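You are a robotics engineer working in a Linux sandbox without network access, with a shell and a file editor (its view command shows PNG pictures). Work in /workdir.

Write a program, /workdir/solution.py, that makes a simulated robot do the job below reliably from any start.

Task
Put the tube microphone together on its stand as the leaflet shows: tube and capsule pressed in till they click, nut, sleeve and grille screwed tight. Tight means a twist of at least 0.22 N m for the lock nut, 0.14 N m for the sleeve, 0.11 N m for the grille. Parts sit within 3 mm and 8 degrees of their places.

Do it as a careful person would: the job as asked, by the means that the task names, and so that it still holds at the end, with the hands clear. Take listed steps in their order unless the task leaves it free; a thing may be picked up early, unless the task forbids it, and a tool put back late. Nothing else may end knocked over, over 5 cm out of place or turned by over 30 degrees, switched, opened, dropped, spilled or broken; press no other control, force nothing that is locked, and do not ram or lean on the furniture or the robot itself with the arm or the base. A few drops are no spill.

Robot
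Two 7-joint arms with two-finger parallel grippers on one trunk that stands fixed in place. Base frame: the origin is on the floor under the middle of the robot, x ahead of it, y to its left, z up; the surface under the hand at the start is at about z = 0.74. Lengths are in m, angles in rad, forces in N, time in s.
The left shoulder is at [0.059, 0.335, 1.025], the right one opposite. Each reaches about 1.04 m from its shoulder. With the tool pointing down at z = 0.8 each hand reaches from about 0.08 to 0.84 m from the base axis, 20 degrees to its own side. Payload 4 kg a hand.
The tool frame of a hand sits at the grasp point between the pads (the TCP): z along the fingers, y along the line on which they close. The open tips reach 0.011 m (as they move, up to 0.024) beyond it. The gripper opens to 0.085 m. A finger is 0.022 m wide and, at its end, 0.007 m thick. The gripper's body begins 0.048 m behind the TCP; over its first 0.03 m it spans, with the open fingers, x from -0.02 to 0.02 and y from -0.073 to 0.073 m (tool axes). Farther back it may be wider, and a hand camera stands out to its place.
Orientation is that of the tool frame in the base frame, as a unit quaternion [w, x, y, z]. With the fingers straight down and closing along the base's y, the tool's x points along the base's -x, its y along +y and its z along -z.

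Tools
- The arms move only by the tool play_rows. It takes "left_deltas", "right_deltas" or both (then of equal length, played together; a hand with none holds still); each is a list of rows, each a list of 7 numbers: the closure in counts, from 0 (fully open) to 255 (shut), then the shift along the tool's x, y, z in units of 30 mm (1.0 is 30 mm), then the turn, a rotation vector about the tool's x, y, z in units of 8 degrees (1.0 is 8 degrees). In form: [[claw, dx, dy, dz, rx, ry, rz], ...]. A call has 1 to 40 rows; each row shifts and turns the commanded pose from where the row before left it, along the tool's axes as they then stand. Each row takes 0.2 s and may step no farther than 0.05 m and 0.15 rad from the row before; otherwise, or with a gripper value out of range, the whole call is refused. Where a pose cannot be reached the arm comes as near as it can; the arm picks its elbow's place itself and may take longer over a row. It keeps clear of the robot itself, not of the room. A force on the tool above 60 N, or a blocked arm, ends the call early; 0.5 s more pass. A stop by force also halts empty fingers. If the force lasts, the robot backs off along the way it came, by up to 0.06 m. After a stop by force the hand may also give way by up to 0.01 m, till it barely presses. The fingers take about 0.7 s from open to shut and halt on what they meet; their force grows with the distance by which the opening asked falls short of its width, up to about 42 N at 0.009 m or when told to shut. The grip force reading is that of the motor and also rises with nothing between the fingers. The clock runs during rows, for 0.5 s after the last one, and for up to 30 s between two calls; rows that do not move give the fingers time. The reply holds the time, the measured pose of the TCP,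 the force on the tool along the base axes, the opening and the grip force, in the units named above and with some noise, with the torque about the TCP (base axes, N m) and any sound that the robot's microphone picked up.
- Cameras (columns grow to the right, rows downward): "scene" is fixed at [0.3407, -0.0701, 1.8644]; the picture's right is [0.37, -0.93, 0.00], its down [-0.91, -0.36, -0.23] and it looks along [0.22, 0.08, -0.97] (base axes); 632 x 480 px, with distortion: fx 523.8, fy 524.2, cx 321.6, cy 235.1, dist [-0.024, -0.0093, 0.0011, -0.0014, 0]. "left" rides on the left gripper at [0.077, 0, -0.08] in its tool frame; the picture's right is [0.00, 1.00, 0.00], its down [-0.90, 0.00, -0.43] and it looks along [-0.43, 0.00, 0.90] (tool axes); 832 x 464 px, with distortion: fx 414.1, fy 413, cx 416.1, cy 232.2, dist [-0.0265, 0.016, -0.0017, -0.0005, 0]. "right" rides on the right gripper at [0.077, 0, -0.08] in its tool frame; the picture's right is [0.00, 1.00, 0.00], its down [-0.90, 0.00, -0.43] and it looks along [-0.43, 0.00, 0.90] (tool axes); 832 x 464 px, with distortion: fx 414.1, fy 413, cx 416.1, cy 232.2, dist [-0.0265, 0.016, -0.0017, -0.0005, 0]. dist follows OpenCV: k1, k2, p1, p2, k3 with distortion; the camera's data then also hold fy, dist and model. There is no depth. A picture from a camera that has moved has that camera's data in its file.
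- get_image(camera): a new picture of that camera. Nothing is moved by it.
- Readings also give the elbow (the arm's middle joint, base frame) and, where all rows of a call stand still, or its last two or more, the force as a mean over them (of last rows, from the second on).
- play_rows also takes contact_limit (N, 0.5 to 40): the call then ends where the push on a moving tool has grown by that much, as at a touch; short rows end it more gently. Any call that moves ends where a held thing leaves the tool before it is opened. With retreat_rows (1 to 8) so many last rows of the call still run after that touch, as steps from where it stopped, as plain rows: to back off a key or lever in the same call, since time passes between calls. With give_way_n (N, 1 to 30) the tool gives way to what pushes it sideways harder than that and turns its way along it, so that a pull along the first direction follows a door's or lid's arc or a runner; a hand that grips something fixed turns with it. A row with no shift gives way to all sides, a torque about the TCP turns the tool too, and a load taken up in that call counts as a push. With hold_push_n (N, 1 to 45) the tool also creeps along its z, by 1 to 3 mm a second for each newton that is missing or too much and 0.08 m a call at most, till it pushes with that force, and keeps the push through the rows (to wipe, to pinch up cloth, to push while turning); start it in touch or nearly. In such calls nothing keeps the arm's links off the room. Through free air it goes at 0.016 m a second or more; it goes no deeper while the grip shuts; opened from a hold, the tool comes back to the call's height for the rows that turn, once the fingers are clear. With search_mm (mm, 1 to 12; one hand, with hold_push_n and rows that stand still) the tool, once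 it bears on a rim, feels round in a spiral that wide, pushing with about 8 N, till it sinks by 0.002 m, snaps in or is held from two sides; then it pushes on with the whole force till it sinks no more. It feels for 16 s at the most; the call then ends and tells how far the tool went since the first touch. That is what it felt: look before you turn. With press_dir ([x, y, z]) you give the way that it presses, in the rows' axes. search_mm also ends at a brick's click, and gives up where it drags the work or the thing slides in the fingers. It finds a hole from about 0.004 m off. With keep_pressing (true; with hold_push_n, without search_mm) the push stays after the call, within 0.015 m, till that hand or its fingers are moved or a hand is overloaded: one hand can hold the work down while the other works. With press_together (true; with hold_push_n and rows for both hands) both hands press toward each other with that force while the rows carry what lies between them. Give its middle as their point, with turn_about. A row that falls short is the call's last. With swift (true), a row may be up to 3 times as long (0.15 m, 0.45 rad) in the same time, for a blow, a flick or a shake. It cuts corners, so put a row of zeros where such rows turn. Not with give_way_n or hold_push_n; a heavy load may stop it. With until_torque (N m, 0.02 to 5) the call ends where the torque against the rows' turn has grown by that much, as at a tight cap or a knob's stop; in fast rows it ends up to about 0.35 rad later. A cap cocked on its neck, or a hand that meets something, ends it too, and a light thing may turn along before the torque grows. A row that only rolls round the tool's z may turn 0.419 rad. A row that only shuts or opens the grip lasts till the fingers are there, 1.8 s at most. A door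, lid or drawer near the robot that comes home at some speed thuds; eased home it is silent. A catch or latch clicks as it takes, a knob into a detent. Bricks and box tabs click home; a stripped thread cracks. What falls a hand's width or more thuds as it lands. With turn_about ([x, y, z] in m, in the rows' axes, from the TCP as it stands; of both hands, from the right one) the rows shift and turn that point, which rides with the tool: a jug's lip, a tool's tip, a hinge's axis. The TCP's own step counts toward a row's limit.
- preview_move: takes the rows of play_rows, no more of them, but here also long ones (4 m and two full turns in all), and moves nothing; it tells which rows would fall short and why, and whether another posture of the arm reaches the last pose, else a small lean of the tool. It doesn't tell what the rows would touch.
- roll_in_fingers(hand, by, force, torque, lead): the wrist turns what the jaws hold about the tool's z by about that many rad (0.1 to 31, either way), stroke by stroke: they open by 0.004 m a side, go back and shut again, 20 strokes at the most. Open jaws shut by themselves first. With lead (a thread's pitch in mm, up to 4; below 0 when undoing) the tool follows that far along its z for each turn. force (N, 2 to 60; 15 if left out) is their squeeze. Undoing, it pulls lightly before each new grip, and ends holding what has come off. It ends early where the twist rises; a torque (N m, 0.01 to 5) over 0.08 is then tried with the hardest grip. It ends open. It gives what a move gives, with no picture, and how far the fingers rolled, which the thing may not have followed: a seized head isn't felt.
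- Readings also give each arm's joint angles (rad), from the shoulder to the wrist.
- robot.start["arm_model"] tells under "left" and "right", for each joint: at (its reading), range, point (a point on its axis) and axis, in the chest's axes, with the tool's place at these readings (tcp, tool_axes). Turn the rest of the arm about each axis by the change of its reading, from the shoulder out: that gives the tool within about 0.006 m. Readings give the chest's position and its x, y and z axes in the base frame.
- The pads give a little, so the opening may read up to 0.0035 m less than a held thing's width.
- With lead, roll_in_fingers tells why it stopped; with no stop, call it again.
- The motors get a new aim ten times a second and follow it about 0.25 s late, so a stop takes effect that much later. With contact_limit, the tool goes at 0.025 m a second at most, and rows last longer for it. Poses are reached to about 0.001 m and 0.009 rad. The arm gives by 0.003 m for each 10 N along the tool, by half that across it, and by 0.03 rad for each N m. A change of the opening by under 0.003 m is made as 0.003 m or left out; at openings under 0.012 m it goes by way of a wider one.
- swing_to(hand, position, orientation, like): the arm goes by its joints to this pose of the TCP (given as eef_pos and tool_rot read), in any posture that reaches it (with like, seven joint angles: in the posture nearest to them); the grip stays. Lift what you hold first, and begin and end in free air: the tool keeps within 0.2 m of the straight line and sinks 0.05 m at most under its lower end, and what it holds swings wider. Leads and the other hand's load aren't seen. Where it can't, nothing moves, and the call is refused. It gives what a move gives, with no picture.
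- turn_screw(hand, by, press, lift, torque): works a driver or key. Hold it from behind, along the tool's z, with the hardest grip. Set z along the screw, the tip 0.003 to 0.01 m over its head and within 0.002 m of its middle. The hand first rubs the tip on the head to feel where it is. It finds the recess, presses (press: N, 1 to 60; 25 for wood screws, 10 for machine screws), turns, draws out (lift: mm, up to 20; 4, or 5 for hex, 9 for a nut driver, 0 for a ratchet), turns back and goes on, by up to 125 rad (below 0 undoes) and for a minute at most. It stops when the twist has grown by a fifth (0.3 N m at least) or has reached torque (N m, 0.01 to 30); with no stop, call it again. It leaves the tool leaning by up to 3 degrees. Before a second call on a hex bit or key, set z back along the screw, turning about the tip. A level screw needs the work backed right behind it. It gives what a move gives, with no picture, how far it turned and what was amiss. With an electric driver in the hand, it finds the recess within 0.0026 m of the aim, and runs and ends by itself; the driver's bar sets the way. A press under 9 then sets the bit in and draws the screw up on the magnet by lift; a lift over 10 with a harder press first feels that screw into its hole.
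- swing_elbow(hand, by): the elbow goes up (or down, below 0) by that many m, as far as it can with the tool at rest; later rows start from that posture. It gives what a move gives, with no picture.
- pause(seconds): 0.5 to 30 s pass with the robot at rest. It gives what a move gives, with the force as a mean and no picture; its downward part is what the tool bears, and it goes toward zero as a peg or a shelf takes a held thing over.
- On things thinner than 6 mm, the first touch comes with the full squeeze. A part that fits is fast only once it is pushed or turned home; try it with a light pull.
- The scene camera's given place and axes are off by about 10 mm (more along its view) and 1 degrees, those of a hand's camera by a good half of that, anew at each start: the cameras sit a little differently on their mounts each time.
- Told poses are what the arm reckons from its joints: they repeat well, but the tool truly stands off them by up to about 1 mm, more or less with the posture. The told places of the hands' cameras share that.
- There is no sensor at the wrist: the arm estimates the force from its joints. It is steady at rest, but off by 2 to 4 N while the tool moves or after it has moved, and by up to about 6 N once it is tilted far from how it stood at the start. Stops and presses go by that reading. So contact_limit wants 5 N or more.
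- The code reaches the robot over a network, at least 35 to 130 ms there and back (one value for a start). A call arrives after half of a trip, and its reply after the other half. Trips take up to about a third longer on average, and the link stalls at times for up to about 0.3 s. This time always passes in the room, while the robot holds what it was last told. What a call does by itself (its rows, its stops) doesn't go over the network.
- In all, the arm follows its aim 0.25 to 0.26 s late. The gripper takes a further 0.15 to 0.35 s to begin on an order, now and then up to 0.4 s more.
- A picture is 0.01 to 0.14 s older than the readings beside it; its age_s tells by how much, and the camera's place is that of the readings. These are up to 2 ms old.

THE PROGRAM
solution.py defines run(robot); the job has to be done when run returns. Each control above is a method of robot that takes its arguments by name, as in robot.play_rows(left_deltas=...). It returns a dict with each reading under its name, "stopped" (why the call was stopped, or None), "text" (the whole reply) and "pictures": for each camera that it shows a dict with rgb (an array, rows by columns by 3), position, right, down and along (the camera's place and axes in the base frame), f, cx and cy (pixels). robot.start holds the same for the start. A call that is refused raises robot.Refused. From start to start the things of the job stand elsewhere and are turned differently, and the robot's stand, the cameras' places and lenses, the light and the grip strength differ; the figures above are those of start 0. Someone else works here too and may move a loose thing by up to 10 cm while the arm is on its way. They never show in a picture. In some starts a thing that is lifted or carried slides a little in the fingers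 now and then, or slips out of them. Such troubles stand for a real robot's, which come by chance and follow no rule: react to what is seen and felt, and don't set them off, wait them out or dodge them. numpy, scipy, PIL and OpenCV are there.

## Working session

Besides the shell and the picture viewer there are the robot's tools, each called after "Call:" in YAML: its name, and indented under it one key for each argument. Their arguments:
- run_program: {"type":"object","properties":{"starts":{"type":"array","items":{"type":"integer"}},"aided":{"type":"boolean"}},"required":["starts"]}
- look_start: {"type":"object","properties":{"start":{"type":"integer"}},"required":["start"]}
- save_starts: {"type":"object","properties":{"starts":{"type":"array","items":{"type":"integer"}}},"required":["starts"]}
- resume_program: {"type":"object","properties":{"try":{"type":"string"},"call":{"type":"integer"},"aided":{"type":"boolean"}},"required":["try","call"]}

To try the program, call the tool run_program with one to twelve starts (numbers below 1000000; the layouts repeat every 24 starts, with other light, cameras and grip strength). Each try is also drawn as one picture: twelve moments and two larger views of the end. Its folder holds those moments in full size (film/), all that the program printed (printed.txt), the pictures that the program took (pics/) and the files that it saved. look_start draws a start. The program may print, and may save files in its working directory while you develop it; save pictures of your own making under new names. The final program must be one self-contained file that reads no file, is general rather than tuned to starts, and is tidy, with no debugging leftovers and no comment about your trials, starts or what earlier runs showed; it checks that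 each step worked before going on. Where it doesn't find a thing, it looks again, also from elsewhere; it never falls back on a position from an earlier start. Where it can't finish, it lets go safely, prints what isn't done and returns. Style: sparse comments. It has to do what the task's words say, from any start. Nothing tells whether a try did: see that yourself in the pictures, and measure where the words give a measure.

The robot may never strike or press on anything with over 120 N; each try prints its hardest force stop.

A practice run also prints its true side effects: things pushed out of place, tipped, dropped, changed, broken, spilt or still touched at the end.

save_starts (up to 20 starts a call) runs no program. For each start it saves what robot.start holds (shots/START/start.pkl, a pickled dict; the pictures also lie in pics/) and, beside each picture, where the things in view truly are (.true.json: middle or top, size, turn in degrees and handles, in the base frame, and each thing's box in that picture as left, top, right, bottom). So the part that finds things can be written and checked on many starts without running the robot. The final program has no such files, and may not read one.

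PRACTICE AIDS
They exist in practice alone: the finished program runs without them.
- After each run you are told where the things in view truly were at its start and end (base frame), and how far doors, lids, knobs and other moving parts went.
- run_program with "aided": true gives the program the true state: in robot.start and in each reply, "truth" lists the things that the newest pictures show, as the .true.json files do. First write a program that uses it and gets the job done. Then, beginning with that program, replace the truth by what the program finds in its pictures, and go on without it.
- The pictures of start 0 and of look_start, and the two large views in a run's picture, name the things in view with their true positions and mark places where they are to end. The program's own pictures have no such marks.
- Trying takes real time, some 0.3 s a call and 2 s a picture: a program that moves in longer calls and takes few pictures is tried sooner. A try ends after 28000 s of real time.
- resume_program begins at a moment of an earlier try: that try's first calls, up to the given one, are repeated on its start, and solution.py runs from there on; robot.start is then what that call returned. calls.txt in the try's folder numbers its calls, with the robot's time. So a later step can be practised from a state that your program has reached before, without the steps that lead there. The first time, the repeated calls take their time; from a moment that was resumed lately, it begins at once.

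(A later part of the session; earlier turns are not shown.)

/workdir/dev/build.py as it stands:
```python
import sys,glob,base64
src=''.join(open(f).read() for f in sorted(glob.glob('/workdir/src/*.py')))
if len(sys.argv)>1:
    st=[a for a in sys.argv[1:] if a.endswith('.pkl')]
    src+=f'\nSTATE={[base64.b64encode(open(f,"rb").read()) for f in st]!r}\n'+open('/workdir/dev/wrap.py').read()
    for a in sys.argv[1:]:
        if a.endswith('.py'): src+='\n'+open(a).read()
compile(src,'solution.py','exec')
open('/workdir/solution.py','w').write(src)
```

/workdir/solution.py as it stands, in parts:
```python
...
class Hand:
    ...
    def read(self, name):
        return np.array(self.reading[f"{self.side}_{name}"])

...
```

```bash
cd /workdir && python3 dev/build.py && cp solution.py dev/final_d.py && wc -l solution.py && python3 -c "import ast;ast.parse(open('solution.py').read())" && grep -n "open(\|dev\|DEBUG\|truth" solution.py | head -20; tail -60 solution.py
```

```text
2484 solution.py
    def tighten(self, plan, start, thread):
        """Turns slowly until more than the twist asked for has stopped the hand twice running, then a little more."""
        stalled = False
        for attempt in range(15):
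            push, before = thread.push + 2.5 * (attempt // 5), stalled
            stalled = self.stroke(plan, start, 0.5 if before else 1.35, SLOW, push, max(thread.twist + 0.04, 0.17))[1]
            if stalled and before:
                self.stroke(plan, start, 0.3, SLOW, push, 0.7)
                return True
        return False

    def stroke(self, plan, start, most, speed, push, twist):
        """Grips, turns while pushing down, lets go and turns back. Gives the angle, and whether the twist ended it."""
        hand, local, width = plan.hand, plan.grasp.tool, plan.grasp.width
        fastest, still = 0.14 if plan.grasp.key else FAST, [np.zeros(6)]
        speed = min(speed, fastest)
        angle = min(most, plan.place, 31 / (1 / speed + 1 / fastest))

        def arc(by, step):
            rows = int(abs(by) / step) + 1
            return [orbit(local, by / rows)] * rows

        hand.move(start, within=0.8 * MM)
        forth, back = still * 6 + arc(-angle, speed), still + arc(angle, fastest)
        stopped = hand.play(forth + back, [width - SQUEEZE] * len(forth) + [plan.pick.opening] * len(back),
                            hold_push_n=push, press_dir=(-start[2, :3]).tolist(), until_torque=twist)["stopped"]
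        if hand.pose[2, 3] < start[2, 3] - 0.012:
            hand.grip(plan.pick.opening)
            raise Trouble("the fingers do not meet it on its thread")
        if not stopped:
            return angle, False
        gripping = hand.holds(width)
        turned = (0.5 - heading((local @ inv(start) @ hand.pose @ inv(local))[:3, 0])) % (2 * np.pi) - 0.5
        hand.grip(plan.pick.opening)
        if turned > 0.2:
            hand.play(arc(turned, fastest))
        return turned if gripping else angle, gripping and "torque" in stopped

    def finish(self):
        """Leaves the hands empty and clear."""
        self.recover()
        for hand in self.hands:
            if hand.cargo:
                hand.slide(raised(hand.pose, TABLE - hand.pose[2, 3]), step=0.01, contact_limit=6)
                hand.let_go(hand.grasp.width + 0.012)
                hand.slide(backed(hand.pose, 0.05), contact_limit=10)
            with contextlib.suppress(Trouble):
                self.park(hand)


def run(robot):
    job = Job(robot)
    try:
        job.assemble()
    except (Trouble, ArithmeticError, LookupError, ValueError) as trouble:
        print(f"Stopped: {trouble}")
    with contextlib.suppress(Trouble):
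        job.finish()
    left = [step for name, step in STEPS.items() if name not in job.done]
    print("Not done: " + "; ".join(left) if left else "The microphone is assembled.")
```

```bash
cd /workdir && ls runs | tail -12; diff dev/final_c.py dev/final_d.py
```

```text
047_start733
048_start733
049_start733
050_start733
051_start733
052_start733
053_start423
053_start733
053_start751
053_start769
053_start773
053_start774
1163,1167c1163,1168
<     def sink(self, depth, limit, sway=0.0):
<         """Lowers the commanded pose, swaying it round on the way, and keeps track of it even if the tool cannot follow."""
<         rows = np.arange(int(np.clip(np.ceil(depth / MM), 1, 38)) + 1)
<         path = np.c_[sway * np.cos(rows), sway * np.sin(rows), -depth * rows / rows[-1]]
<         path[[0, -1], :2], self.doubt = 0, 0
---
>     def sink(self, way, limit, sway):
>         """Shifts the commanded pose, swaying it round on the way, and keeps track of it even if the tool cannot follow."""
>         rows = np.arange(int(np.clip(np.ceil(-way[2] / MM), 1, 38)) + 1)
>         path = np.outer(rows / rows[-1], way)
>         path[1:-1, :2] += sway * np.c_[np.cos(rows), np.sin(rows)][1:-1]
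>         self.doubt = 0
1536c1537,1538
<         local = spins(ROUND) @ spin(Y, lean * DEG) @ backed(frame(axes=DOWN), fingertip(0))
---
>         edge = 9 * MM * np.sign(lean) * (name == "capsule")  # leaning tips would bear on its rim and cock it
>         local = spins(ROUND) @ spin(Y, lean * DEG) @ frame(axes=DOWN) @ frame((edge, 0, -fingertip(0)))
1540c1542
<         plans.append(Plan(cost[k] + 0.04 * abs(lean), hand, None, Move(cost[k], paths[k, -1], 0, postures[k])))
---
>         plans.append(Plan(cost[k] + 0.1 * abs(lean), hand, None, Move(cost[k], paths[k, -1], 0, postures[k])))
1956a1959
> GIVE = 0.4 * MM  # for each N of sideways force, so that a push stays straight
1959,1960c1962,1963
<          "body": "body in the cup", "tube": "tube pressed in", "sleeve": "sleeve screwed tight",
<          "capsule": "capsule pressed in", "grille": "grille screwed tight", "filter": "pop filter in its socket"}
---
>          "body": "body in the cup", "tube": "tube clicked in", "sleeve": "sleeve screwed tight",
>          "capsule": "capsule clicked in", "grille": "grille screwed tight", "filter": "pop filter in its socket"}
1980c1983,1984
<             self.done.append(name)
---
>             if name not in PLUGS or self.clicked():
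>                 self.done.append(name)
2368c2372
<         at_rest, sway = hand.read("wrist_force")[2], 1.5 * MM * (hand.cargo == "filter")  # so that its foot cannot jam
---
>         at_rest, sway = hand.read("wrist_force"), 1.5 * MM * (hand.cargo == "filter")  # so that its foot cannot jam
2370,2371c2374,2377
<             more = max(force - hand.read("wrist_force")[2] + at_rest, 2)
<             hand.sink(max(hand.pose[2, 3] - tool[2, 3], 0) + more / STIFFNESS, min(more + 6, 40), sway)
---
>             load = hand.read("wrist_force") - at_rest
>             more = np.clip(force - load[2], 2, 30)
>             depth = max(hand.pose[2, 3] - tool[2, 3], 0) + more / STIFFNESS
>             hand.sink(np.r_[GIVE * load[:2], -depth], max(float(more) + 6, 20), sway)
2392c2398
<             self.press(hand, tool, 30, 44, 54)
---
>             self.press(hand, tool, 12, 22, 31, 39, 46, 51)
2401,2402d2406
<         if silent:
<             print(f"the {name} is pressed fully home, but no click was heard")
```

Call:
run_program:
  starts: [734,735,736,737,738,739]

```text
start 734: the program ran to its end; ended at 1214 s after 418 calls; force stops 0; side effects: none; picture: runs/054_start734/film.png
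truly, at the start (base frame, m): stand base middle [0.586, 0.088, 0.768], turned 6.0 degrees; rubber ring middle [0.609, 0.369, 0.745], turned -19.0 degrees; shock mount middle [0.729, 0.33, 0.751], turned -167.0 degrees; microphone body middle [0.379, 0.165, 0.763], turned 123.0 degrees; pop filter middle [0.75, -0.18, 0.851], turned -90.0 degrees; lock nut middle [0.728, 0.449, 0.749], turned 35.0 degrees; vacuum tube middle [0.684, -0.09, 0.75], turned 161.0 degrees; sleeve middle [0.754, -0.319, 0.763], turned -77.0 degrees; capsule middle [0.686, -0.129, 0.752], turned -23.0 degrees; grille middle [0.76, -0.028, 0.763], turned -100.0 degrees; parts holder middle [0.68, -0.18, 0.752], turned -90.0 degrees
truly, at the end (base frame, m): stand base middle [0.571, 0.026, 0.768], turned 6.0 degrees; shock mount middle [0.571, 0.028, 0.787], turned 6.0 degrees; microphone body middle [0.574, 0.012, 0.803], turned 34.0 degrees; pop filter middle [0.579, -0.047, 0.865], turned 7.0 degrees; lock nut middle [0.565, 0.077, 0.797], turned -7.0 degrees; sleeve middle [0.574, 0.012, 0.861], turned -110.0 degrees; grille middle [0.574, 0.012, 0.925], turned 129.0 degrees
The microphone is assembled.

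start 735: the program ran to its end; ended at 1050 s after 349 calls; force stops 0; side effects: none; picture: runs/054_start735/film.png
truly, at the start (base frame, m): stand base middle [0.639, 0.243, 0.768], turned -97.0 degrees; rubber ring middle [0.491, 0.268, 0.745], turned 63.0 degrees; shock mount middle [0.458, 0.467, 0.751], turned -35.0 degrees; microphone body middle [0.783, 0.535, 0.763], turned -159.0 degrees; pop filter middle [0.775, -0.096, 0.851], turned -99.0 degrees; lock nut middle [0.696, 0.423, 0.749], turned -112.0 degrees; vacuum tube middle [0.635, 0.055, 0.75], turned 84.0 degrees; sleeve middle [0.441, 0.195, 0.763], turned 24.0 degrees; capsule middle [0.559, -0.014, 0.752], turned 5.0 degrees; grille middle [0.524, 0.085, 0.763], turned -104.0 degrees
truly, at the end (base frame, m): stand base middle [0.639, 0.243, 0.768], turned -97.0 degrees; shock mount middle [0.643, 0.244, 0.787], turned -98.0 degrees; microphone body middle [0.628, 0.246, 0.803], turned 136.0 degrees; pop filter middle [0.567, 0.253, 0.865], turned -98.0 degrees; lock nut middle [0.691, 0.237, 0.797], turned -21.0 degrees; sleeve middle [0.628, 0.246, 0.861], turned -116.0 degrees; grille middle [0.628, 0.246, 0.925], turned 100.0 degrees
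The microphone is assembled.

start 736: the program ran to its end; ended at 1166 s after 371 calls; force stops 0; side effects: none; picture: runs/054_start736/film.png
truly, at the start (base frame, m): stand base middle [0.485, 0.032, 0.768], turned -155.0 degrees; rubber ring middle [0.825, 0.426, 0.745], turned -106.0 degrees; shock mount middle [0.393, 0.314, 0.751], turned -177.0 degrees; microphone body middle [0.652, 0.382, 0.763], turned -85.0 degrees; pop filter middle [0.727, -0.156, 0.851], turned -85.0 degrees; lock nut middle [0.542, 0.266, 0.749], turned 39.0 degrees; vacuum tube middle [0.608, -0.221, 0.75], turned -124.0 degrees; sleeve middle [0.732, -0.304, 0.763], turned -101.0 degrees; capsule middle [0.461, -0.204, 0.752], turned -84.0 degrees; grille middle [0.672, 0.159, 0.763], turned -50.0 degrees
truly, at the end (base frame, m): stand base middle [0.485, 0.032, 0.768], turned -155.0 degrees; shock mount middle [0.486, 0.029, 0.787], turned -156.0 degrees; microphone body middle [0.481, 0.044, 0.803], turned -141.0 degrees; pop filter middle [0.454, 0.1, 0.865], turned -156.0 degrees; lock nut middle [0.507, -0.015, 0.797], turned -1.0 degrees; sleeve middle [0.481, 0.044, 0.861], turned -78.0 degrees; grille middle [0.481, 0.044, 0.925], turned 59.0 degrees
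mount: it is not where it was; trying again
The microphone is assembled.

start 737: the program ran to its end; ended at 1073 s after 374 calls; force stops 0; side effects: none; picture: runs/054_start737/film.png
truly, at the start (base frame, m): stand base middle [0.467, 0.146, 0.768], turned 148.0 degrees; rubber ring middle [0.631, -0.035, 0.745], turned 156.0 degrees; shock mount middle [0.725, 0.267, 0.751], turned -104.0 degrees; microphone body middle [0.785, 0.462, 0.763], turned -136.0 degrees; pop filter middle [0.731, -0.119, 0.851], turned -92.0 degrees; lock nut middle [0.55, 0.31, 0.749], turned 177.0 degrees; vacuum tube middle [0.643, 0.103, 0.75], turned 6.0 degrees; sleeve middle [0.724, 0.111, 0.763], turned 8.0 degrees; capsule middle [0.543, -0.037, 0.752], turned 19.0 degrees; grille middle [0.411, -0.129, 0.763], turned -157.0 degrees; parts holder middle [0.662, -0.116, 0.752], turned -92.0 degrees
truly, at the end (base frame, m): stand base middle [0.468, 0.146, 0.768], turned 148.0 degrees; shock mount middle [0.467, 0.143, 0.787], turned 147.0 degrees; microphone body middle [0.475, 0.157, 0.803], turned 95.0 degrees; pop filter middle [0.508, 0.209, 0.865], turned 147.0 degrees; lock nut middle [0.44, 0.102, 0.797], turned 126.0 degrees; sleeve middle [0.475, 0.157, 0.861], turned 57.0 degrees; grille middle [0.475, 0.157, 0.925], turned 64.0 degrees
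The microphone is assembled.

start 738: the program ran to its end; ended at 1073 s after 367 calls; force stops 0; side effects: none; picture: runs/054_start738/film.png
truly, at the start (base frame, m): stand base middle [0.481, 0.147, 0.768], turned 90.0 degrees; rubber ring middle [0.583, 0.336, 0.745], turned -36.0 degrees; shock mount middle [0.707, 0.264, 0.751], turned -177.0 degrees; microphone body middle [0.722, 0.466, 0.763], turned 0.0 degrees; pop filter middle [0.639, -0.171, 0.851], turned -77.0 degrees; lock nut middle [0.492, 0.519, 0.749], turned 47.0 degrees; vacuum tube middle [0.456, -0.269, 0.75], turned -164.0 degrees; sleeve middle [0.632, 0.021, 0.763], turned -127.0 degrees; capsule middle [0.716, 0.095, 0.752], turned 42.0 degrees; grille middle [0.44, -0.028, 0.763], turned 126.0 degrees; parts holder middle [0.571, -0.187, 0.752], turned -77.0 degrees
truly, at the end (base frame, m): stand base middle [0.481, 0.146, 0.768], turned 90.0 degrees; shock mount middle [0.478, 0.146, 0.787], turned 90.0 degrees; microphone body middle [0.495, 0.147, 0.803], turned 170.0 degrees; pop filter middle [0.555, 0.146, 0.865], turned -90.0 degrees; lock nut middle [0.429, 0.146, 0.797], turned 62.0 degrees; sleeve middle [0.495, 0.147, 0.861], turned 140.0 degrees; grille middle [0.495, 0.147, 0.925], turned 33.0 degrees
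The microphone is assembled.

start 739: the program ran to its end; ended at 1022 s after 363 calls; force stops 0; side effects: none; picture: runs/054_start739/film.png
truly, at the start (base frame, m): stand base middle [0.646, 0.127, 0.768], turned -174.0 degrees; rubber ring middle [0.388, 0.156, 0.745], turned -134.0 degrees; shock mount middle [0.686, 0.33, 0.751], turned -99.0 degrees; microphone body middle [0.708, 0.526, 0.763], turned -109.0 degrees; pop filter middle [0.7, -0.13, 0.851], turned -90.0 degrees; lock nut middle [0.655, 0.459, 0.749], turned -117.0 degrees; vacuum tube middle [0.462, 0.014, 0.75], turned 120.0 degrees; sleeve middle [0.598, -0.254, 0.763], turned -140.0 degrees; capsule middle [0.529, -0.069, 0.752], turned -27.0 degrees; grille middle [0.432, 0.228, 0.763], turned 0.0 degrees; parts holder middle [0.63, -0.13, 0.752], turned -90.0 degrees
truly, at the end (base frame, m): stand base middle [0.647, 0.127, 0.768], turned -174.0 degrees; shock mount middle [0.649, 0.124, 0.787], turned -176.0 degrees; microphone body middle [0.646, 0.14, 0.803], turned 174.0 degrees; pop filter middle [0.64, 0.2, 0.865], turned -175.0 degrees; lock nut middle [0.652, 0.075, 0.797], turned -116.0 degrees; sleeve middle [0.646, 0.14, 0.861], turned 135.0 degrees; grille middle [0.646, 0.14, 0.925], turned -167.0 degrees
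The microphone is assembled.
```

View /workdir/runs/054_start734/film.png

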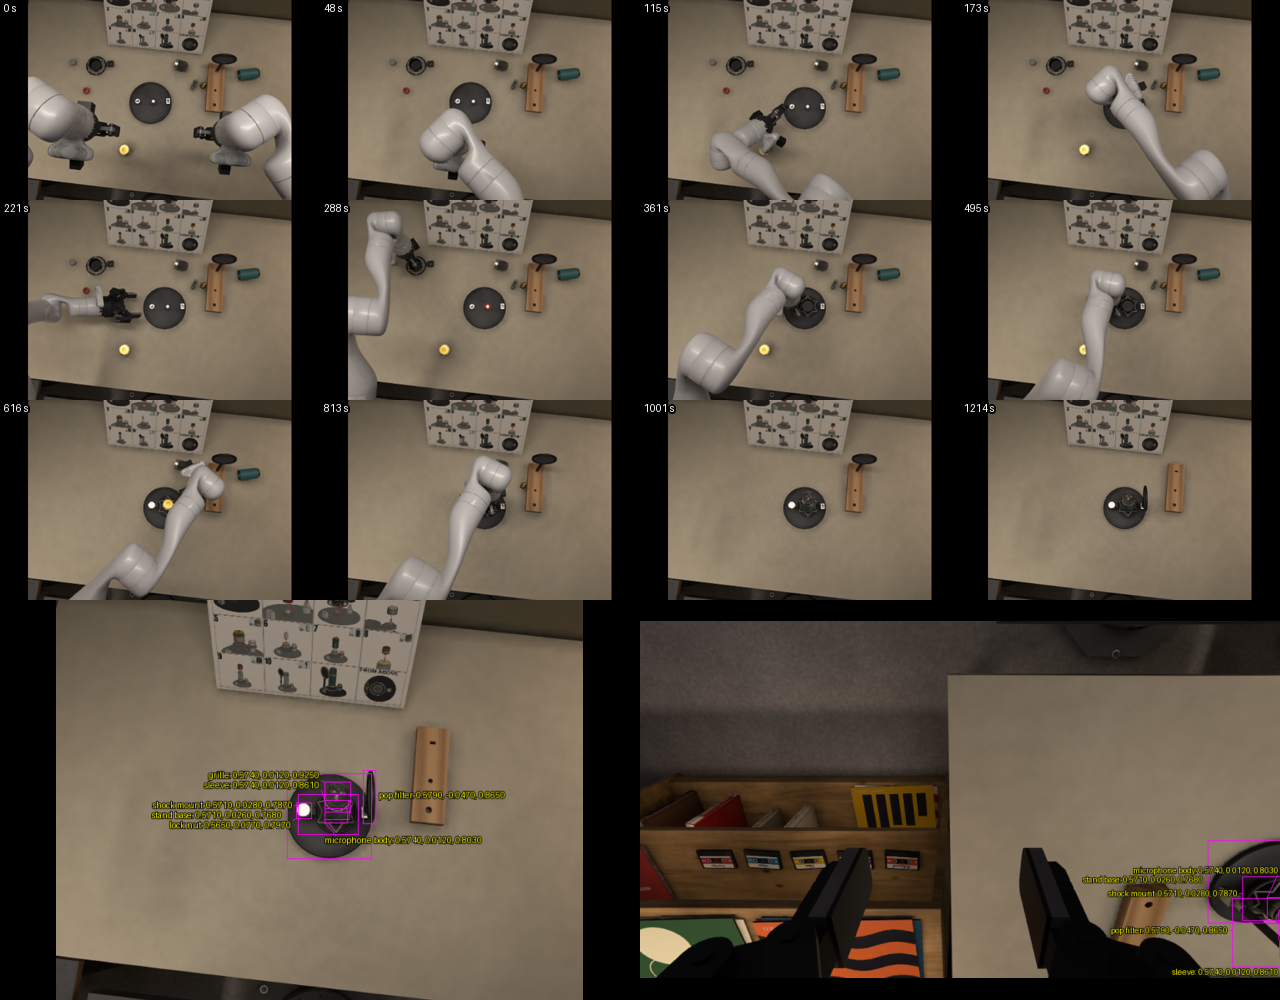

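```bash
cd /workdir && cat dev/chk.py && ls runs/054_start734 && cat runs/054_start734/printed.txt | head; head -5 runs/054_start734/calls.txt
```

```text
import re,sys,numpy as np
for l in sys.stdin:
    if not l.strip(): continue
    tag,l=l.split(':',1)
    T={m[0].strip():(np.array(eval(m[1])),float(m[2])) for m in re.findall(r'([a-z ]+) middle (\[[^]]*\]), turned (\S+)',l)}
    b,t=T['stand base']; u=np.array([np.sin(np.radians(t)),-np.cos(np.radians(t)),0]); v=np.cross([0,0,1],u); out=tag
    for n,a,z in (('shock mount',-3,.787),('lock nut',-52,.797),('microphone body',13,.803),('sleeve',13,.861),('grille',13,.925),('pop filter',74,.865)):
        if n in T: d=(T[n][0]-b)*1000; out+=f' | {n.split()[-1]} {d@u-a:.1f} {d@v:.1f} {(T[n][0][2]-z)*1000:.0f}'
        else: out+=f' | {n} unseen'
    print(out)
calls.txt
film
film.png
pics
printed.txt
solution.py
The microphone is assembled.
1 2.8 s swing_to
2 18.5 s swing_to
3 18.6 s get_image
4 21.6 s swing_to
5 21.7 s get_image
```

```bash
cd /workdir && python3 dev/chk.py <<'E'
734: stand base middle [0.571, 0.026, 0.768], turned 6.0 degrees; shock mount middle [0.571, 0.028, 0.787], turned 6.0 degrees; microphone body middle [0.574, 0.012, 0.803], turned 34.0 degrees; pop filter middle [0.579, -0.047, 0.865], turned 7.0 degrees; lock nut middle [0.565, 0.077, 0.797], turned -7.0 degrees; sleeve middle [0.574, 0.012, 0.861], turned -110.0 degrees; grille middle [0.574, 0.012, 0.925], turned 129.0 degrees
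735: stand base middle [0.639, 0.243, 0.768], turned -97.0 degrees; shock mount middle [0.643, 0.244, 0.787], turned -98.0 degrees; microphone body middle [0.628, 0.246, 0.803], turned 136.0 degrees; pop filter middle [0.567, 0.253, 0.865], turned -98.0 degrees; lock nut middle [0.691, 0.237, 0.797], turned -21.0 degrees; sleeve middle [0.628, 0.246, 0.861], turned -116.0 degrees; grille middle [0.628, 0.246, 0.925], turned 100.0 degrees
736: stand base middle [0.485, 0.032, 0.768], turned -155.0 degrees; shock mount middle [0.486, 0.029, 0.787], turned -156.0 degrees; microphone body middle [0.481, 0.044, 0.803], turned -141.0 degrees; pop filter middle [0.454, 0.1, 0.865], turned -156.0 degrees; lock nut middle [0.507, -0.015, 0.797], turned -1.0 degrees; sleeve middle [0.481, 0.044, 0.861], turned -78.0 degrees; grille middle [0.481, 0.044, 0.925], turned 59.0 degrees
737: stand base middle [0.468, 0.146, 0.768], turned 148.0 degrees; shock mount middle [0.467, 0.143, 0.787], turned 147.0 degrees; microphone body middle [0.475, 0.157, 0.803], turned 95.0 degrees; pop filter middle [0.508, 0.209, 0.865], turned 147.0 degrees; lock nut middle [0.44, 0.102, 0.797], turned 126.0 degrees; sleeve middle [0.475, 0.157, 0.861], turned 57.0 degrees; grille middle [0.475, 0.157, 0.925], turned 64.0 degrees
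738: stand base middle [0.481, 0.146, 0.768], turned 90.0 degrees; shock mount middle [0.478, 0.146, 0.787], turned 90.0 degrees; microphone body middle [0.495, 0.147, 0.803], turned 170.0 degrees; pop filter middle [0.555, 0.146, 0.865], turned -90.0 degrees; lock nut middle [0.429, 0.146, 0.797], turned 62.0 degrees; sleeve middle [0.495, 0.147, 0.861], turned 140.0 degrees; grille middle [0.495, 0.147, 0.925], turned 33.0 degrees
739: stand base middle [0.647, 0.127, 0.768], turned -174.0 degrees; shock mount middle [0.649, 0.124, 0.787], turned -176.0 degrees; microphone body middle [0.646, 0.14, 0.803], turned 174.0 degrees; pop filter middle [0.64, 0.2, 0.865], turned -175.0 degrees; lock nut middle [0.652, 0.075, 0.797], turned -116.0 degrees; sleeve middle [0.646, 0.14, 0.861], turned 135.0 degrees; grille middle [0.646, 0.14, 0.925], turned -167.0 degrees
E
```

```text
734 | mount 1.0 0.2 0 | nut 0.7 -0.6 0 | body 1.2 1.5 0 | sleeve 1.2 1.5 0 | grille 1.2 1.5 0 | filter -0.6 0.3 0
735 | mount -0.8 -1.5 0 | nut -0.3 -0.4 0 | body -1.7 -1.6 0 | sleeve -1.7 -1.6 0 | grille -1.7 -1.6 0 | filter -1.3 -1.2 0
736 | mount -0.1 0.4 0 | nut 0.1 -0.1 0 | body -0.4 -1.4 0 | sleeve -0.4 -1.4 0 | grille -0.4 -1.4 0 | filter 0.7 -0.6 0
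737 | mount -0.1 -0.7 0 | nut -0.2 0.4 0 | body 0.0 -0.1 0 | sleeve 0.0 -0.1 0 | grille 0.0 -0.1 0 | filter 0.6 -0.5 0
738 | mount -0.0 -0.0 0 | nut 0.0 -0.0 0 | body 1.0 1.0 0 | sleeve 1.0 1.0 0 | grille 1.0 1.0 0 | filter 0.0 0.0 0
739 | mount -0.2 -1.7 0 | nut -0.2 0.5 0 | body 0.0 -0.4 0 | sleeve 0.0 -0.4 0 | grille 0.0 -0.4 0 | filter -0.7 -0.7 0
```

Call:
run_program:
  starts: [740,741,742,743,792,793]

```text
start 740: the program ran to its end; ended at 1124 s after 400 calls; force stops 0; side effects: none; picture: runs/055_start740/film.png
truly, at the start (base frame, m): stand base middle [0.521, 0.208, 0.768], turned -88.0 degrees; rubber ring middle [0.592, 0.388, 0.745], turned -58.0 degrees; shock mount middle [0.752, 0.28, 0.751], turned -26.0 degrees; microphone body middle [0.723, 0.399, 0.763], turned -10.0 degrees; pop filter middle [0.822, -0.123, 0.851], turned -105.0 degrees; lock nut middle [0.427, 0.366, 0.749], turned -20.0 degrees; vacuum tube middle [0.6, 0.043, 0.75], turned 69.0 degrees; sleeve middle [0.688, 0.144, 0.763], turned -80.0 degrees; capsule middle [0.68, -0.03, 0.752], turned 67.0 degrees; grille middle [0.532, 0.048, 0.763], turned 104.0 degrees
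truly, at the end (base frame, m): stand base middle [0.521, 0.208, 0.768], turned -88.0 degrees; shock mount middle [0.524, 0.207, 0.787], turned -87.0 degrees; microphone body middle [0.509, 0.207, 0.803], turned -90.0 degrees; pop filter middle [0.448, 0.206, 0.865], turned -88.0 degrees; lock nut middle [0.573, 0.21, 0.797], turned -38.0 degrees; sleeve middle [0.509, 0.207, 0.861], turned 42.0 degrees; grille middle [0.509, 0.207, 0.925], turned -137.0 degrees
The microphone is assembled.

start 741: the program ran to its end; ended at 1252 s after 371 calls; force stops 0; side effects: none; picture: runs/055_start741/film.png
truly, at the start (base frame, m): stand base middle [0.489, 0.108, 0.768], turned -98.0 degrees; rubber ring middle [0.646, 0.142, 0.745], turned -135.0 degrees; shock mount middle [0.711, 0.309, 0.751], turned 11.0 degrees; microphone body middle [0.585, 0.406, 0.763], turned 62.0 degrees; pop filter middle [0.758, -0.163, 0.851], turned -101.0 degrees; lock nut middle [0.666, 0.5, 0.749], turned -85.0 degrees; vacuum tube middle [0.517, -0.109, 0.75], turned -18.0 degrees; sleeve middle [0.75, 0.007, 0.763], turned -179.0 degrees; capsule middle [0.515, -0.046, 0.752], turned -15.0 degrees; grille middle [0.767, -0.276, 0.763], turned 51.0 degrees; parts holder middle [0.689, -0.15, 0.752], turned -101.0 degrees
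truly, at the end (base frame, m): stand base middle [0.49, 0.108, 0.768], turned -98.0 degrees; shock mount middle [0.493, 0.107, 0.787], turned -98.0 degrees; microphone body middle [0.478, 0.11, 0.803], turned -59.0 degrees; pop filter middle [0.417, 0.117, 0.865], turned -98.0 degrees; lock nut middle [0.541, 0.101, 0.797], turned -72.0 degrees; sleeve middle [0.478, 0.11, 0.861], turned -148.0 degrees; grille middle [0.478, 0.11, 0.925], turned -133.0 degrees
mount: it is not where it was; trying again
mount: the left arm was stopped: stopped (left hand): the held thing left the tool; the commanded pose is now the measured one; trying again
The microphone is assembled.

start 742: the program ran to its end; ended at 1234 s after 466 calls; force stops 0; side effects: none; picture: runs/055_start742/film.png
truly, at the start (base frame, m): stand base middle [0.7, 0.071, 0.768], turned -82.0 degrees; rubber ring middle [0.588, 0.216, 0.745], turned 178.0 degrees; shock mount middle [0.539, 0.39, 0.751], turned -120.0 degrees; microphone body middle [0.703, 0.357, 0.763], turned 47.0 degrees; pop filter middle [0.73, -0.177, 0.851], turned -83.0 degrees; lock nut middle [0.68, 0.435, 0.749], turned 179.0 degrees; vacuum tube middle [0.583, -0.129, 0.751], turned 79.0 degrees; sleeve middle [0.488, -0.016, 0.763], turned -14.0 degrees; capsule middle [0.672, -0.266, 0.752], turned -106.0 degrees; grille middle [0.513, 0.173, 0.763], turned -136.0 degrees; parts holder middle [0.661, -0.184, 0.752], turned -83.0 degrees
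truly, at the end (base frame, m): stand base middle [0.701, 0.07, 0.768], turned -82.0 degrees; shock mount middle [0.704, 0.07, 0.787], turned -82.0 degrees; microphone body middle [0.689, 0.067, 0.803], turned 2.0 degrees; pop filter middle [0.628, 0.061, 0.866], turned -82.0 degrees; sleeve middle [0.689, 0.067, 0.861], turned -145.0 degrees; grille middle [0.689, 0.067, 0.925], turned 91.0 degrees
The microphone is assembled.

start 743: the program ran to its end; ended at 1127 s after 398 calls; force stops 0; side effects: none; picture: runs/055_start743/film.png
truly, at the start (base frame, m): stand base middle [0.672, 0.106, 0.768], turned -86.0 degrees; rubber ring middle [0.451, 0.192, 0.745], turned 119.0 degrees; shock mount middle [0.668, 0.403, 0.751], turned -63.0 degrees; microphone body middle [0.717, 0.267, 0.763], turned -31.0 degrees; pop filter middle [0.639, -0.152, 0.851], turned -83.0 degrees; lock nut middle [0.412, 0.086, 0.749], turned 155.0 degrees; vacuum tube middle [0.597, -0.091, 0.75], turned 40.0 degrees; sleeve middle [0.494, 0.042, 0.763], turned 166.0 degrees; capsule middle [0.415, -0.105, 0.752], turned -117.0 degrees; grille middle [0.738, -0.052, 0.763], turned 153.0 degrees; parts holder middle [0.57, -0.161, 0.752], turned -83.0 degrees
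truly, at the end (base frame, m): stand base middle [0.672, 0.106, 0.768], turned -86.0 degrees; shock mount middle [0.675, 0.107, 0.787], turned -86.0 degrees; microphone body middle [0.66, 0.106, 0.803], turned -80.0 degrees; pop filter middle [0.599, 0.1, 0.865], turned -86.0 degrees; lock nut middle [0.724, 0.11, 0.797], turned -131.0 degrees; sleeve middle [0.66, 0.106, 0.861], turned 58.0 degrees; grille middle [0.66, 0.106, 0.925], turned 135.0 degrees
nut: it could not be lifted: stopped in row 3 (left hand): the held thing left the tool; the commanded pose is now the measured one; trying again
The microphone is assembled.

start 792: the program ran to its end; ended at 1144 s after 417 calls; force stops 0; side effects: none; picture: runs/055_start792/film.png
truly, at the start (base frame, m): stand base middle [0.68, 0.024, 0.768], turned 169.0 degrees; rubber ring middle [0.588, 0.287, 0.745], turned -42.0 degrees; shock mount middle [0.707, 0.333, 0.751], turned -118.0 degrees; microphone body middle [0.872, 0.446, 0.763], turned 77.0 degrees; pop filter middle [0.763, -0.168, 0.851], turned -94.0 degrees; lock nut middle [0.572, 0.17, 0.749], turned 61.0 degrees; vacuum tube middle [0.52, -0.154, 0.75], turned 16.0 degrees; sleeve middle [0.694, -0.308, 0.763], turned 126.0 degrees; capsule middle [0.541, -0.2, 0.752], turned -109.0 degrees; grille middle [0.524, 0.059, 0.763], turned 101.0 degrees
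truly, at the end (base frame, m): stand base middle [0.68, 0.024, 0.768], turned 169.0 degrees; shock mount middle [0.68, 0.021, 0.787], turned 168.0 degrees; microphone body middle [0.683, 0.037, 0.803], turned 23.0 degrees; pop filter middle [0.694, 0.096, 0.865], turned 169.0 degrees; lock nut middle [0.67, -0.027, 0.797], turned -18.0 degrees; sleeve middle [0.683, 0.037, 0.861], turned -158.0 degrees; grille middle [0.683, 0.037, 0.925], turned 179.0 degrees
The microphone is assembled.

start 793: the program ran to its end; ended at 1219 s after 416 calls; force stops 0; side effects: none; picture: runs/055_start793/film.png
truly, at the start (base frame, m): stand base middle [0.695, 0.138, 0.768], turned 81.0 degrees; rubber ring middle [0.55, 0.178, 0.745], turned 110.0 degrees; shock mount middle [0.786, 0.406, 0.751], turned -6.0 degrees; microphone body middle [0.472, 0.329, 0.763], turned -135.0 degrees; pop filter middle [0.752, -0.197, 0.851], turned -94.0 degrees; lock nut middle [0.641, 0.37, 0.749], turned 136.0 degrees; vacuum tube middle [0.673, -0.065, 0.75], turned 106.0 degrees; sleeve middle [0.523, -0.025, 0.763], turned -100.0 degrees; capsule middle [0.691, -0.128, 0.752], turned -175.0 degrees; grille middle [0.516, -0.161, 0.763], turned 160.0 degrees; parts holder middle [0.683, -0.192, 0.752], turned -94.0 degrees
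truly, at the end (base frame, m): stand base middle [0.695, 0.138, 0.768], turned 81.0 degrees; shock mount middle [0.693, 0.139, 0.787], turned 81.0 degrees; microphone body middle [0.709, 0.137, 0.803], turned 102.0 degrees; pop filter middle [0.768, 0.127, 0.865], turned -99.0 degrees; lock nut middle [0.644, 0.146, 0.797], turned 91.0 degrees; sleeve middle [0.709, 0.137, 0.861], turned 76.0 degrees; grille middle [0.709, 0.137, 0.925], turned 100.0 degrees
The microphone is assembled.
```

```bash
cd /workdir && python3 dev/chk.py <<'E'
740: stand base middle [0.521, 0.208, 0.768], turned -88.0 degrees; shock mount middle [0.524, 0.207, 0.787], turned -87.0 degrees; microphone body middle [0.509, 0.207, 0.803], turned -90.0 degrees; pop filter middle [0.448, 0.206, 0.865], turned -88.0 degrees; lock nut middle [0.573, 0.21, 0.797], turned -38.0 degrees; sleeve middle [0.509, 0.207, 0.861], turned 42.0 degrees; grille middle [0.509, 0.207, 0.925], turned -137.0 degrees
741: stand base middle [0.49, 0.108, 0.768], turned -98.0 degrees; shock mount middle [0.493, 0.107, 0.787], turned -98.0 degrees; microphone body middle [0.478, 0.11, 0.803], turned -59.0 degrees; pop filter middle [0.417, 0.117, 0.865], turned -98.0 degrees; lock nut middle [0.541, 0.101, 0.797], turned -72.0 degrees; sleeve middle [0.478, 0.11, 0.861], turned -148.0 degrees; grille middle [0.478, 0.11, 0.925], turned -133.0 degrees
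742: stand base middle [0.701, 0.07, 0.768], turned -82.0 degrees; shock mount middle [0.704, 0.07, 0.787], turned -82.0 degrees; microphone body middle [0.689, 0.067, 0.803], turned 2.0 degrees; pop filter middle [0.628, 0.061, 0.866], turned -82.0 degrees; sleeve middle [0.689, 0.067, 0.861], turned -145.0 degrees; grille middle [0.689, 0.067, 0.925], turned 91.0 degrees
743: stand base middle [0.672, 0.106, 0.768], turned -86.0 degrees; shock mount middle [0.675, 0.107, 0.787], turned -86.0 degrees; microphone body middle [0.66, 0.106, 0.803], turned -80.0 degrees; pop filter middle [0.599, 0.1, 0.865], turned -86.0 degrees; lock nut middle [0.724, 0.11, 0.797], turned -131.0 degrees; sleeve middle [0.66, 0.106, 0.861], turned 58.0 degrees; grille middle [0.66, 0.106, 0.925], turned 135.0 degrees
792: stand base middle [0.68, 0.024, 0.768], turned 169.0 degrees; shock mount middle [0.68, 0.021, 0.787], turned 168.0 degrees; microphone body middle [0.683, 0.037, 0.803], turned 23.0 degrees; pop filter middle [0.694, 0.096, 0.865], turned 169.0 degrees; lock nut middle [0.67, -0.027, 0.797], turned -18.0 degrees; sleeve middle [0.683, 0.037, 0.861], turned -158.0 degrees; grille middle [0.683, 0.037, 0.925], turned 179.0 degrees
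793: stand base middle [0.695, 0.138, 0.768], turned 81.0 degrees; shock mount middle [0.693, 0.139, 0.787], turned 81.0 degrees; microphone body middle [0.709, 0.137, 0.803], turned 102.0 degrees; pop filter middle [0.768, 0.127, 0.865], turned -99.0 degrees; lock nut middle [0.644, 0.146, 0.797], turned 91.0 degrees; sleeve middle [0.709, 0.137, 0.861], turned 76.0 degrees; grille middle [0.709, 0.137, 0.925], turned 100.0 degrees
E
ls runs/055_start742/pics | tail -12; ls runs/055_start742/film
```

```text
740 | mount 0.0 1.1 0 | nut -0.0 -0.2 0 | body -1.0 0.6 0 | sleeve -1.0 0.6 0 | grille -1.0 0.6 0 | filter -1.0 -0.5 0
741 | mount -0.1 0.6 0 | nut 0.5 -0.2 0 | body -0.8 -0.3 0 | sleeve -0.8 -0.3 0 | grille -0.8 -0.3 0 | filter -0.5 1.2 0
742 | mount 0.0 0.4 0 | lock nut unseen | body -0.7 1.3 0 | sleeve -0.7 1.3 0 | grille -0.7 1.3 0 | filter -0.5 -1.2 1
743 | mount -0.1 -0.8 0 | nut -0.2 -0.4 0 | body -1.0 -0.8 0 | sleeve -1.0 -0.8 0 | grille -1.0 -0.8 0 | filter -0.8 0.9 0
792 | mount 0.1 -0.6 0 | nut 0.0 0.1 0 | body 0.3 -0.5 0 | sleeve 0.3 -0.5 0 | grille 0.3 -0.5 0 | filter -0.7 -0.0 0
793 | mount 0.9 0.7 0 | nut 0.4 -0.1 0 | body 1.0 1.2 0 | sleeve 1.0 1.2 0 | grille 1.0 1.2 0 | filter -0.2 0.6 0
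491_right.json
491_right.png
493_right.json
493_right.png
495_right.json
495_right.png
503_right.json
503_right.png
509_right.json
509_right.png
514_right.json
514_right.png
00_0s.png
01_44s.png
02_103s.png
03_153s.png
04_215s.png
05_274s.png
06_401s.png
07_503s.png
08_697s.png
09_963s.png
10_1076s.png
11_1234s.png
```

View /workdir/runs/055_start742/film.png

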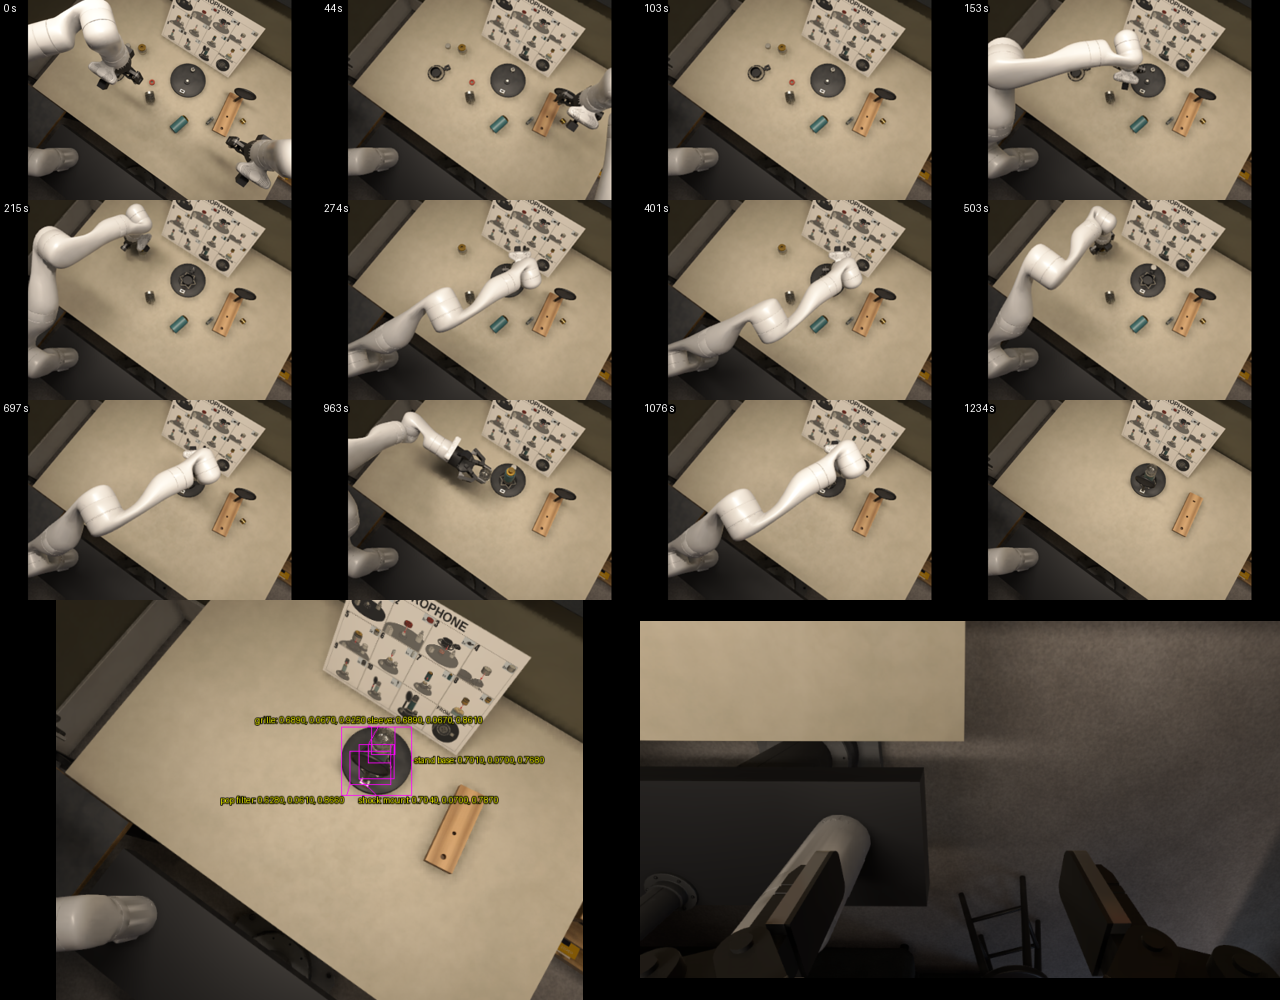

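```bash
cd /workdir && ls runs/055_start742/pics/*.png | sed 's/.*\///' | tr '\n' ' '; python3 - <<'E'
import glob,cv2,numpy as np
fs=sorted(glob.glob('/workdir/runs/055_start742/pics/*.png'))
fs=[f for f in fs if 'scene' not in f][-24:]
ims=[]
for f in fs:
    im=cv2.resize(cv2.imread(f),(416,232)); cv2.putText(im,f.split('/')[-1],(5,15),0,0.5,(0,255,255),1); ims.append(im)
cv2.imwrite('/workdir/pics/a.png',np.vstack([np.hstack(ims[i:i+4]) for i in range(0,24,4)]))
E
```

```text
000_left.png 000_right.png 000_scene.png 004_left.png 009_left.png 011_left.png 019_right.png 021_right.png 024_right.png 027_right.png 031_right.png 034_right.png 040_left.png 043_left.png 047_left.png 051_left.png 053_left.png 062_left.png 064_left.png 066_left.png 072_left.png 076_left.png 079_left.png 085_left.png 087_left.png 089_left.png 095_left.png 098_left.png 101_left.png 110_left.png 112_left.png 115_left.png 120_left.png 126_left.png 199_left.png 202_left.png 204_left.png 210_left.png 212_left.png 214_left.png 219_left.png 224_left.png 226_left.png 229_left.png 232_left.png 238_left.png 241_left.png 243_left.png 245_left.png 253_left.png 258_left.png 260_left.png 264_left.png 267_left.png 269_left.png 271_left.png 276_left.png 282_left.png 326_left.png 331_left.png 334_left.png 339_right.png 341_right.png 347_right.png 350_right.png 352_right.png 354_right.png 357_right.png 363_right.png 365_right.png 368_right.png 371_right.png 377_right.png 379_right.png 381_right.png 388_right.png 392_left.png 402_left.png 405_left.png 407_left.png 414_left.png 418_left.png 420_left.png 422_left.png 427_left.png 433_left.png 469_left.png 474_left.png 479_left.png 484_right.png 486_right.png 491_right.png 493_right.png 495_right.png 503_right.png 509_right.png 514_right.png 
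```

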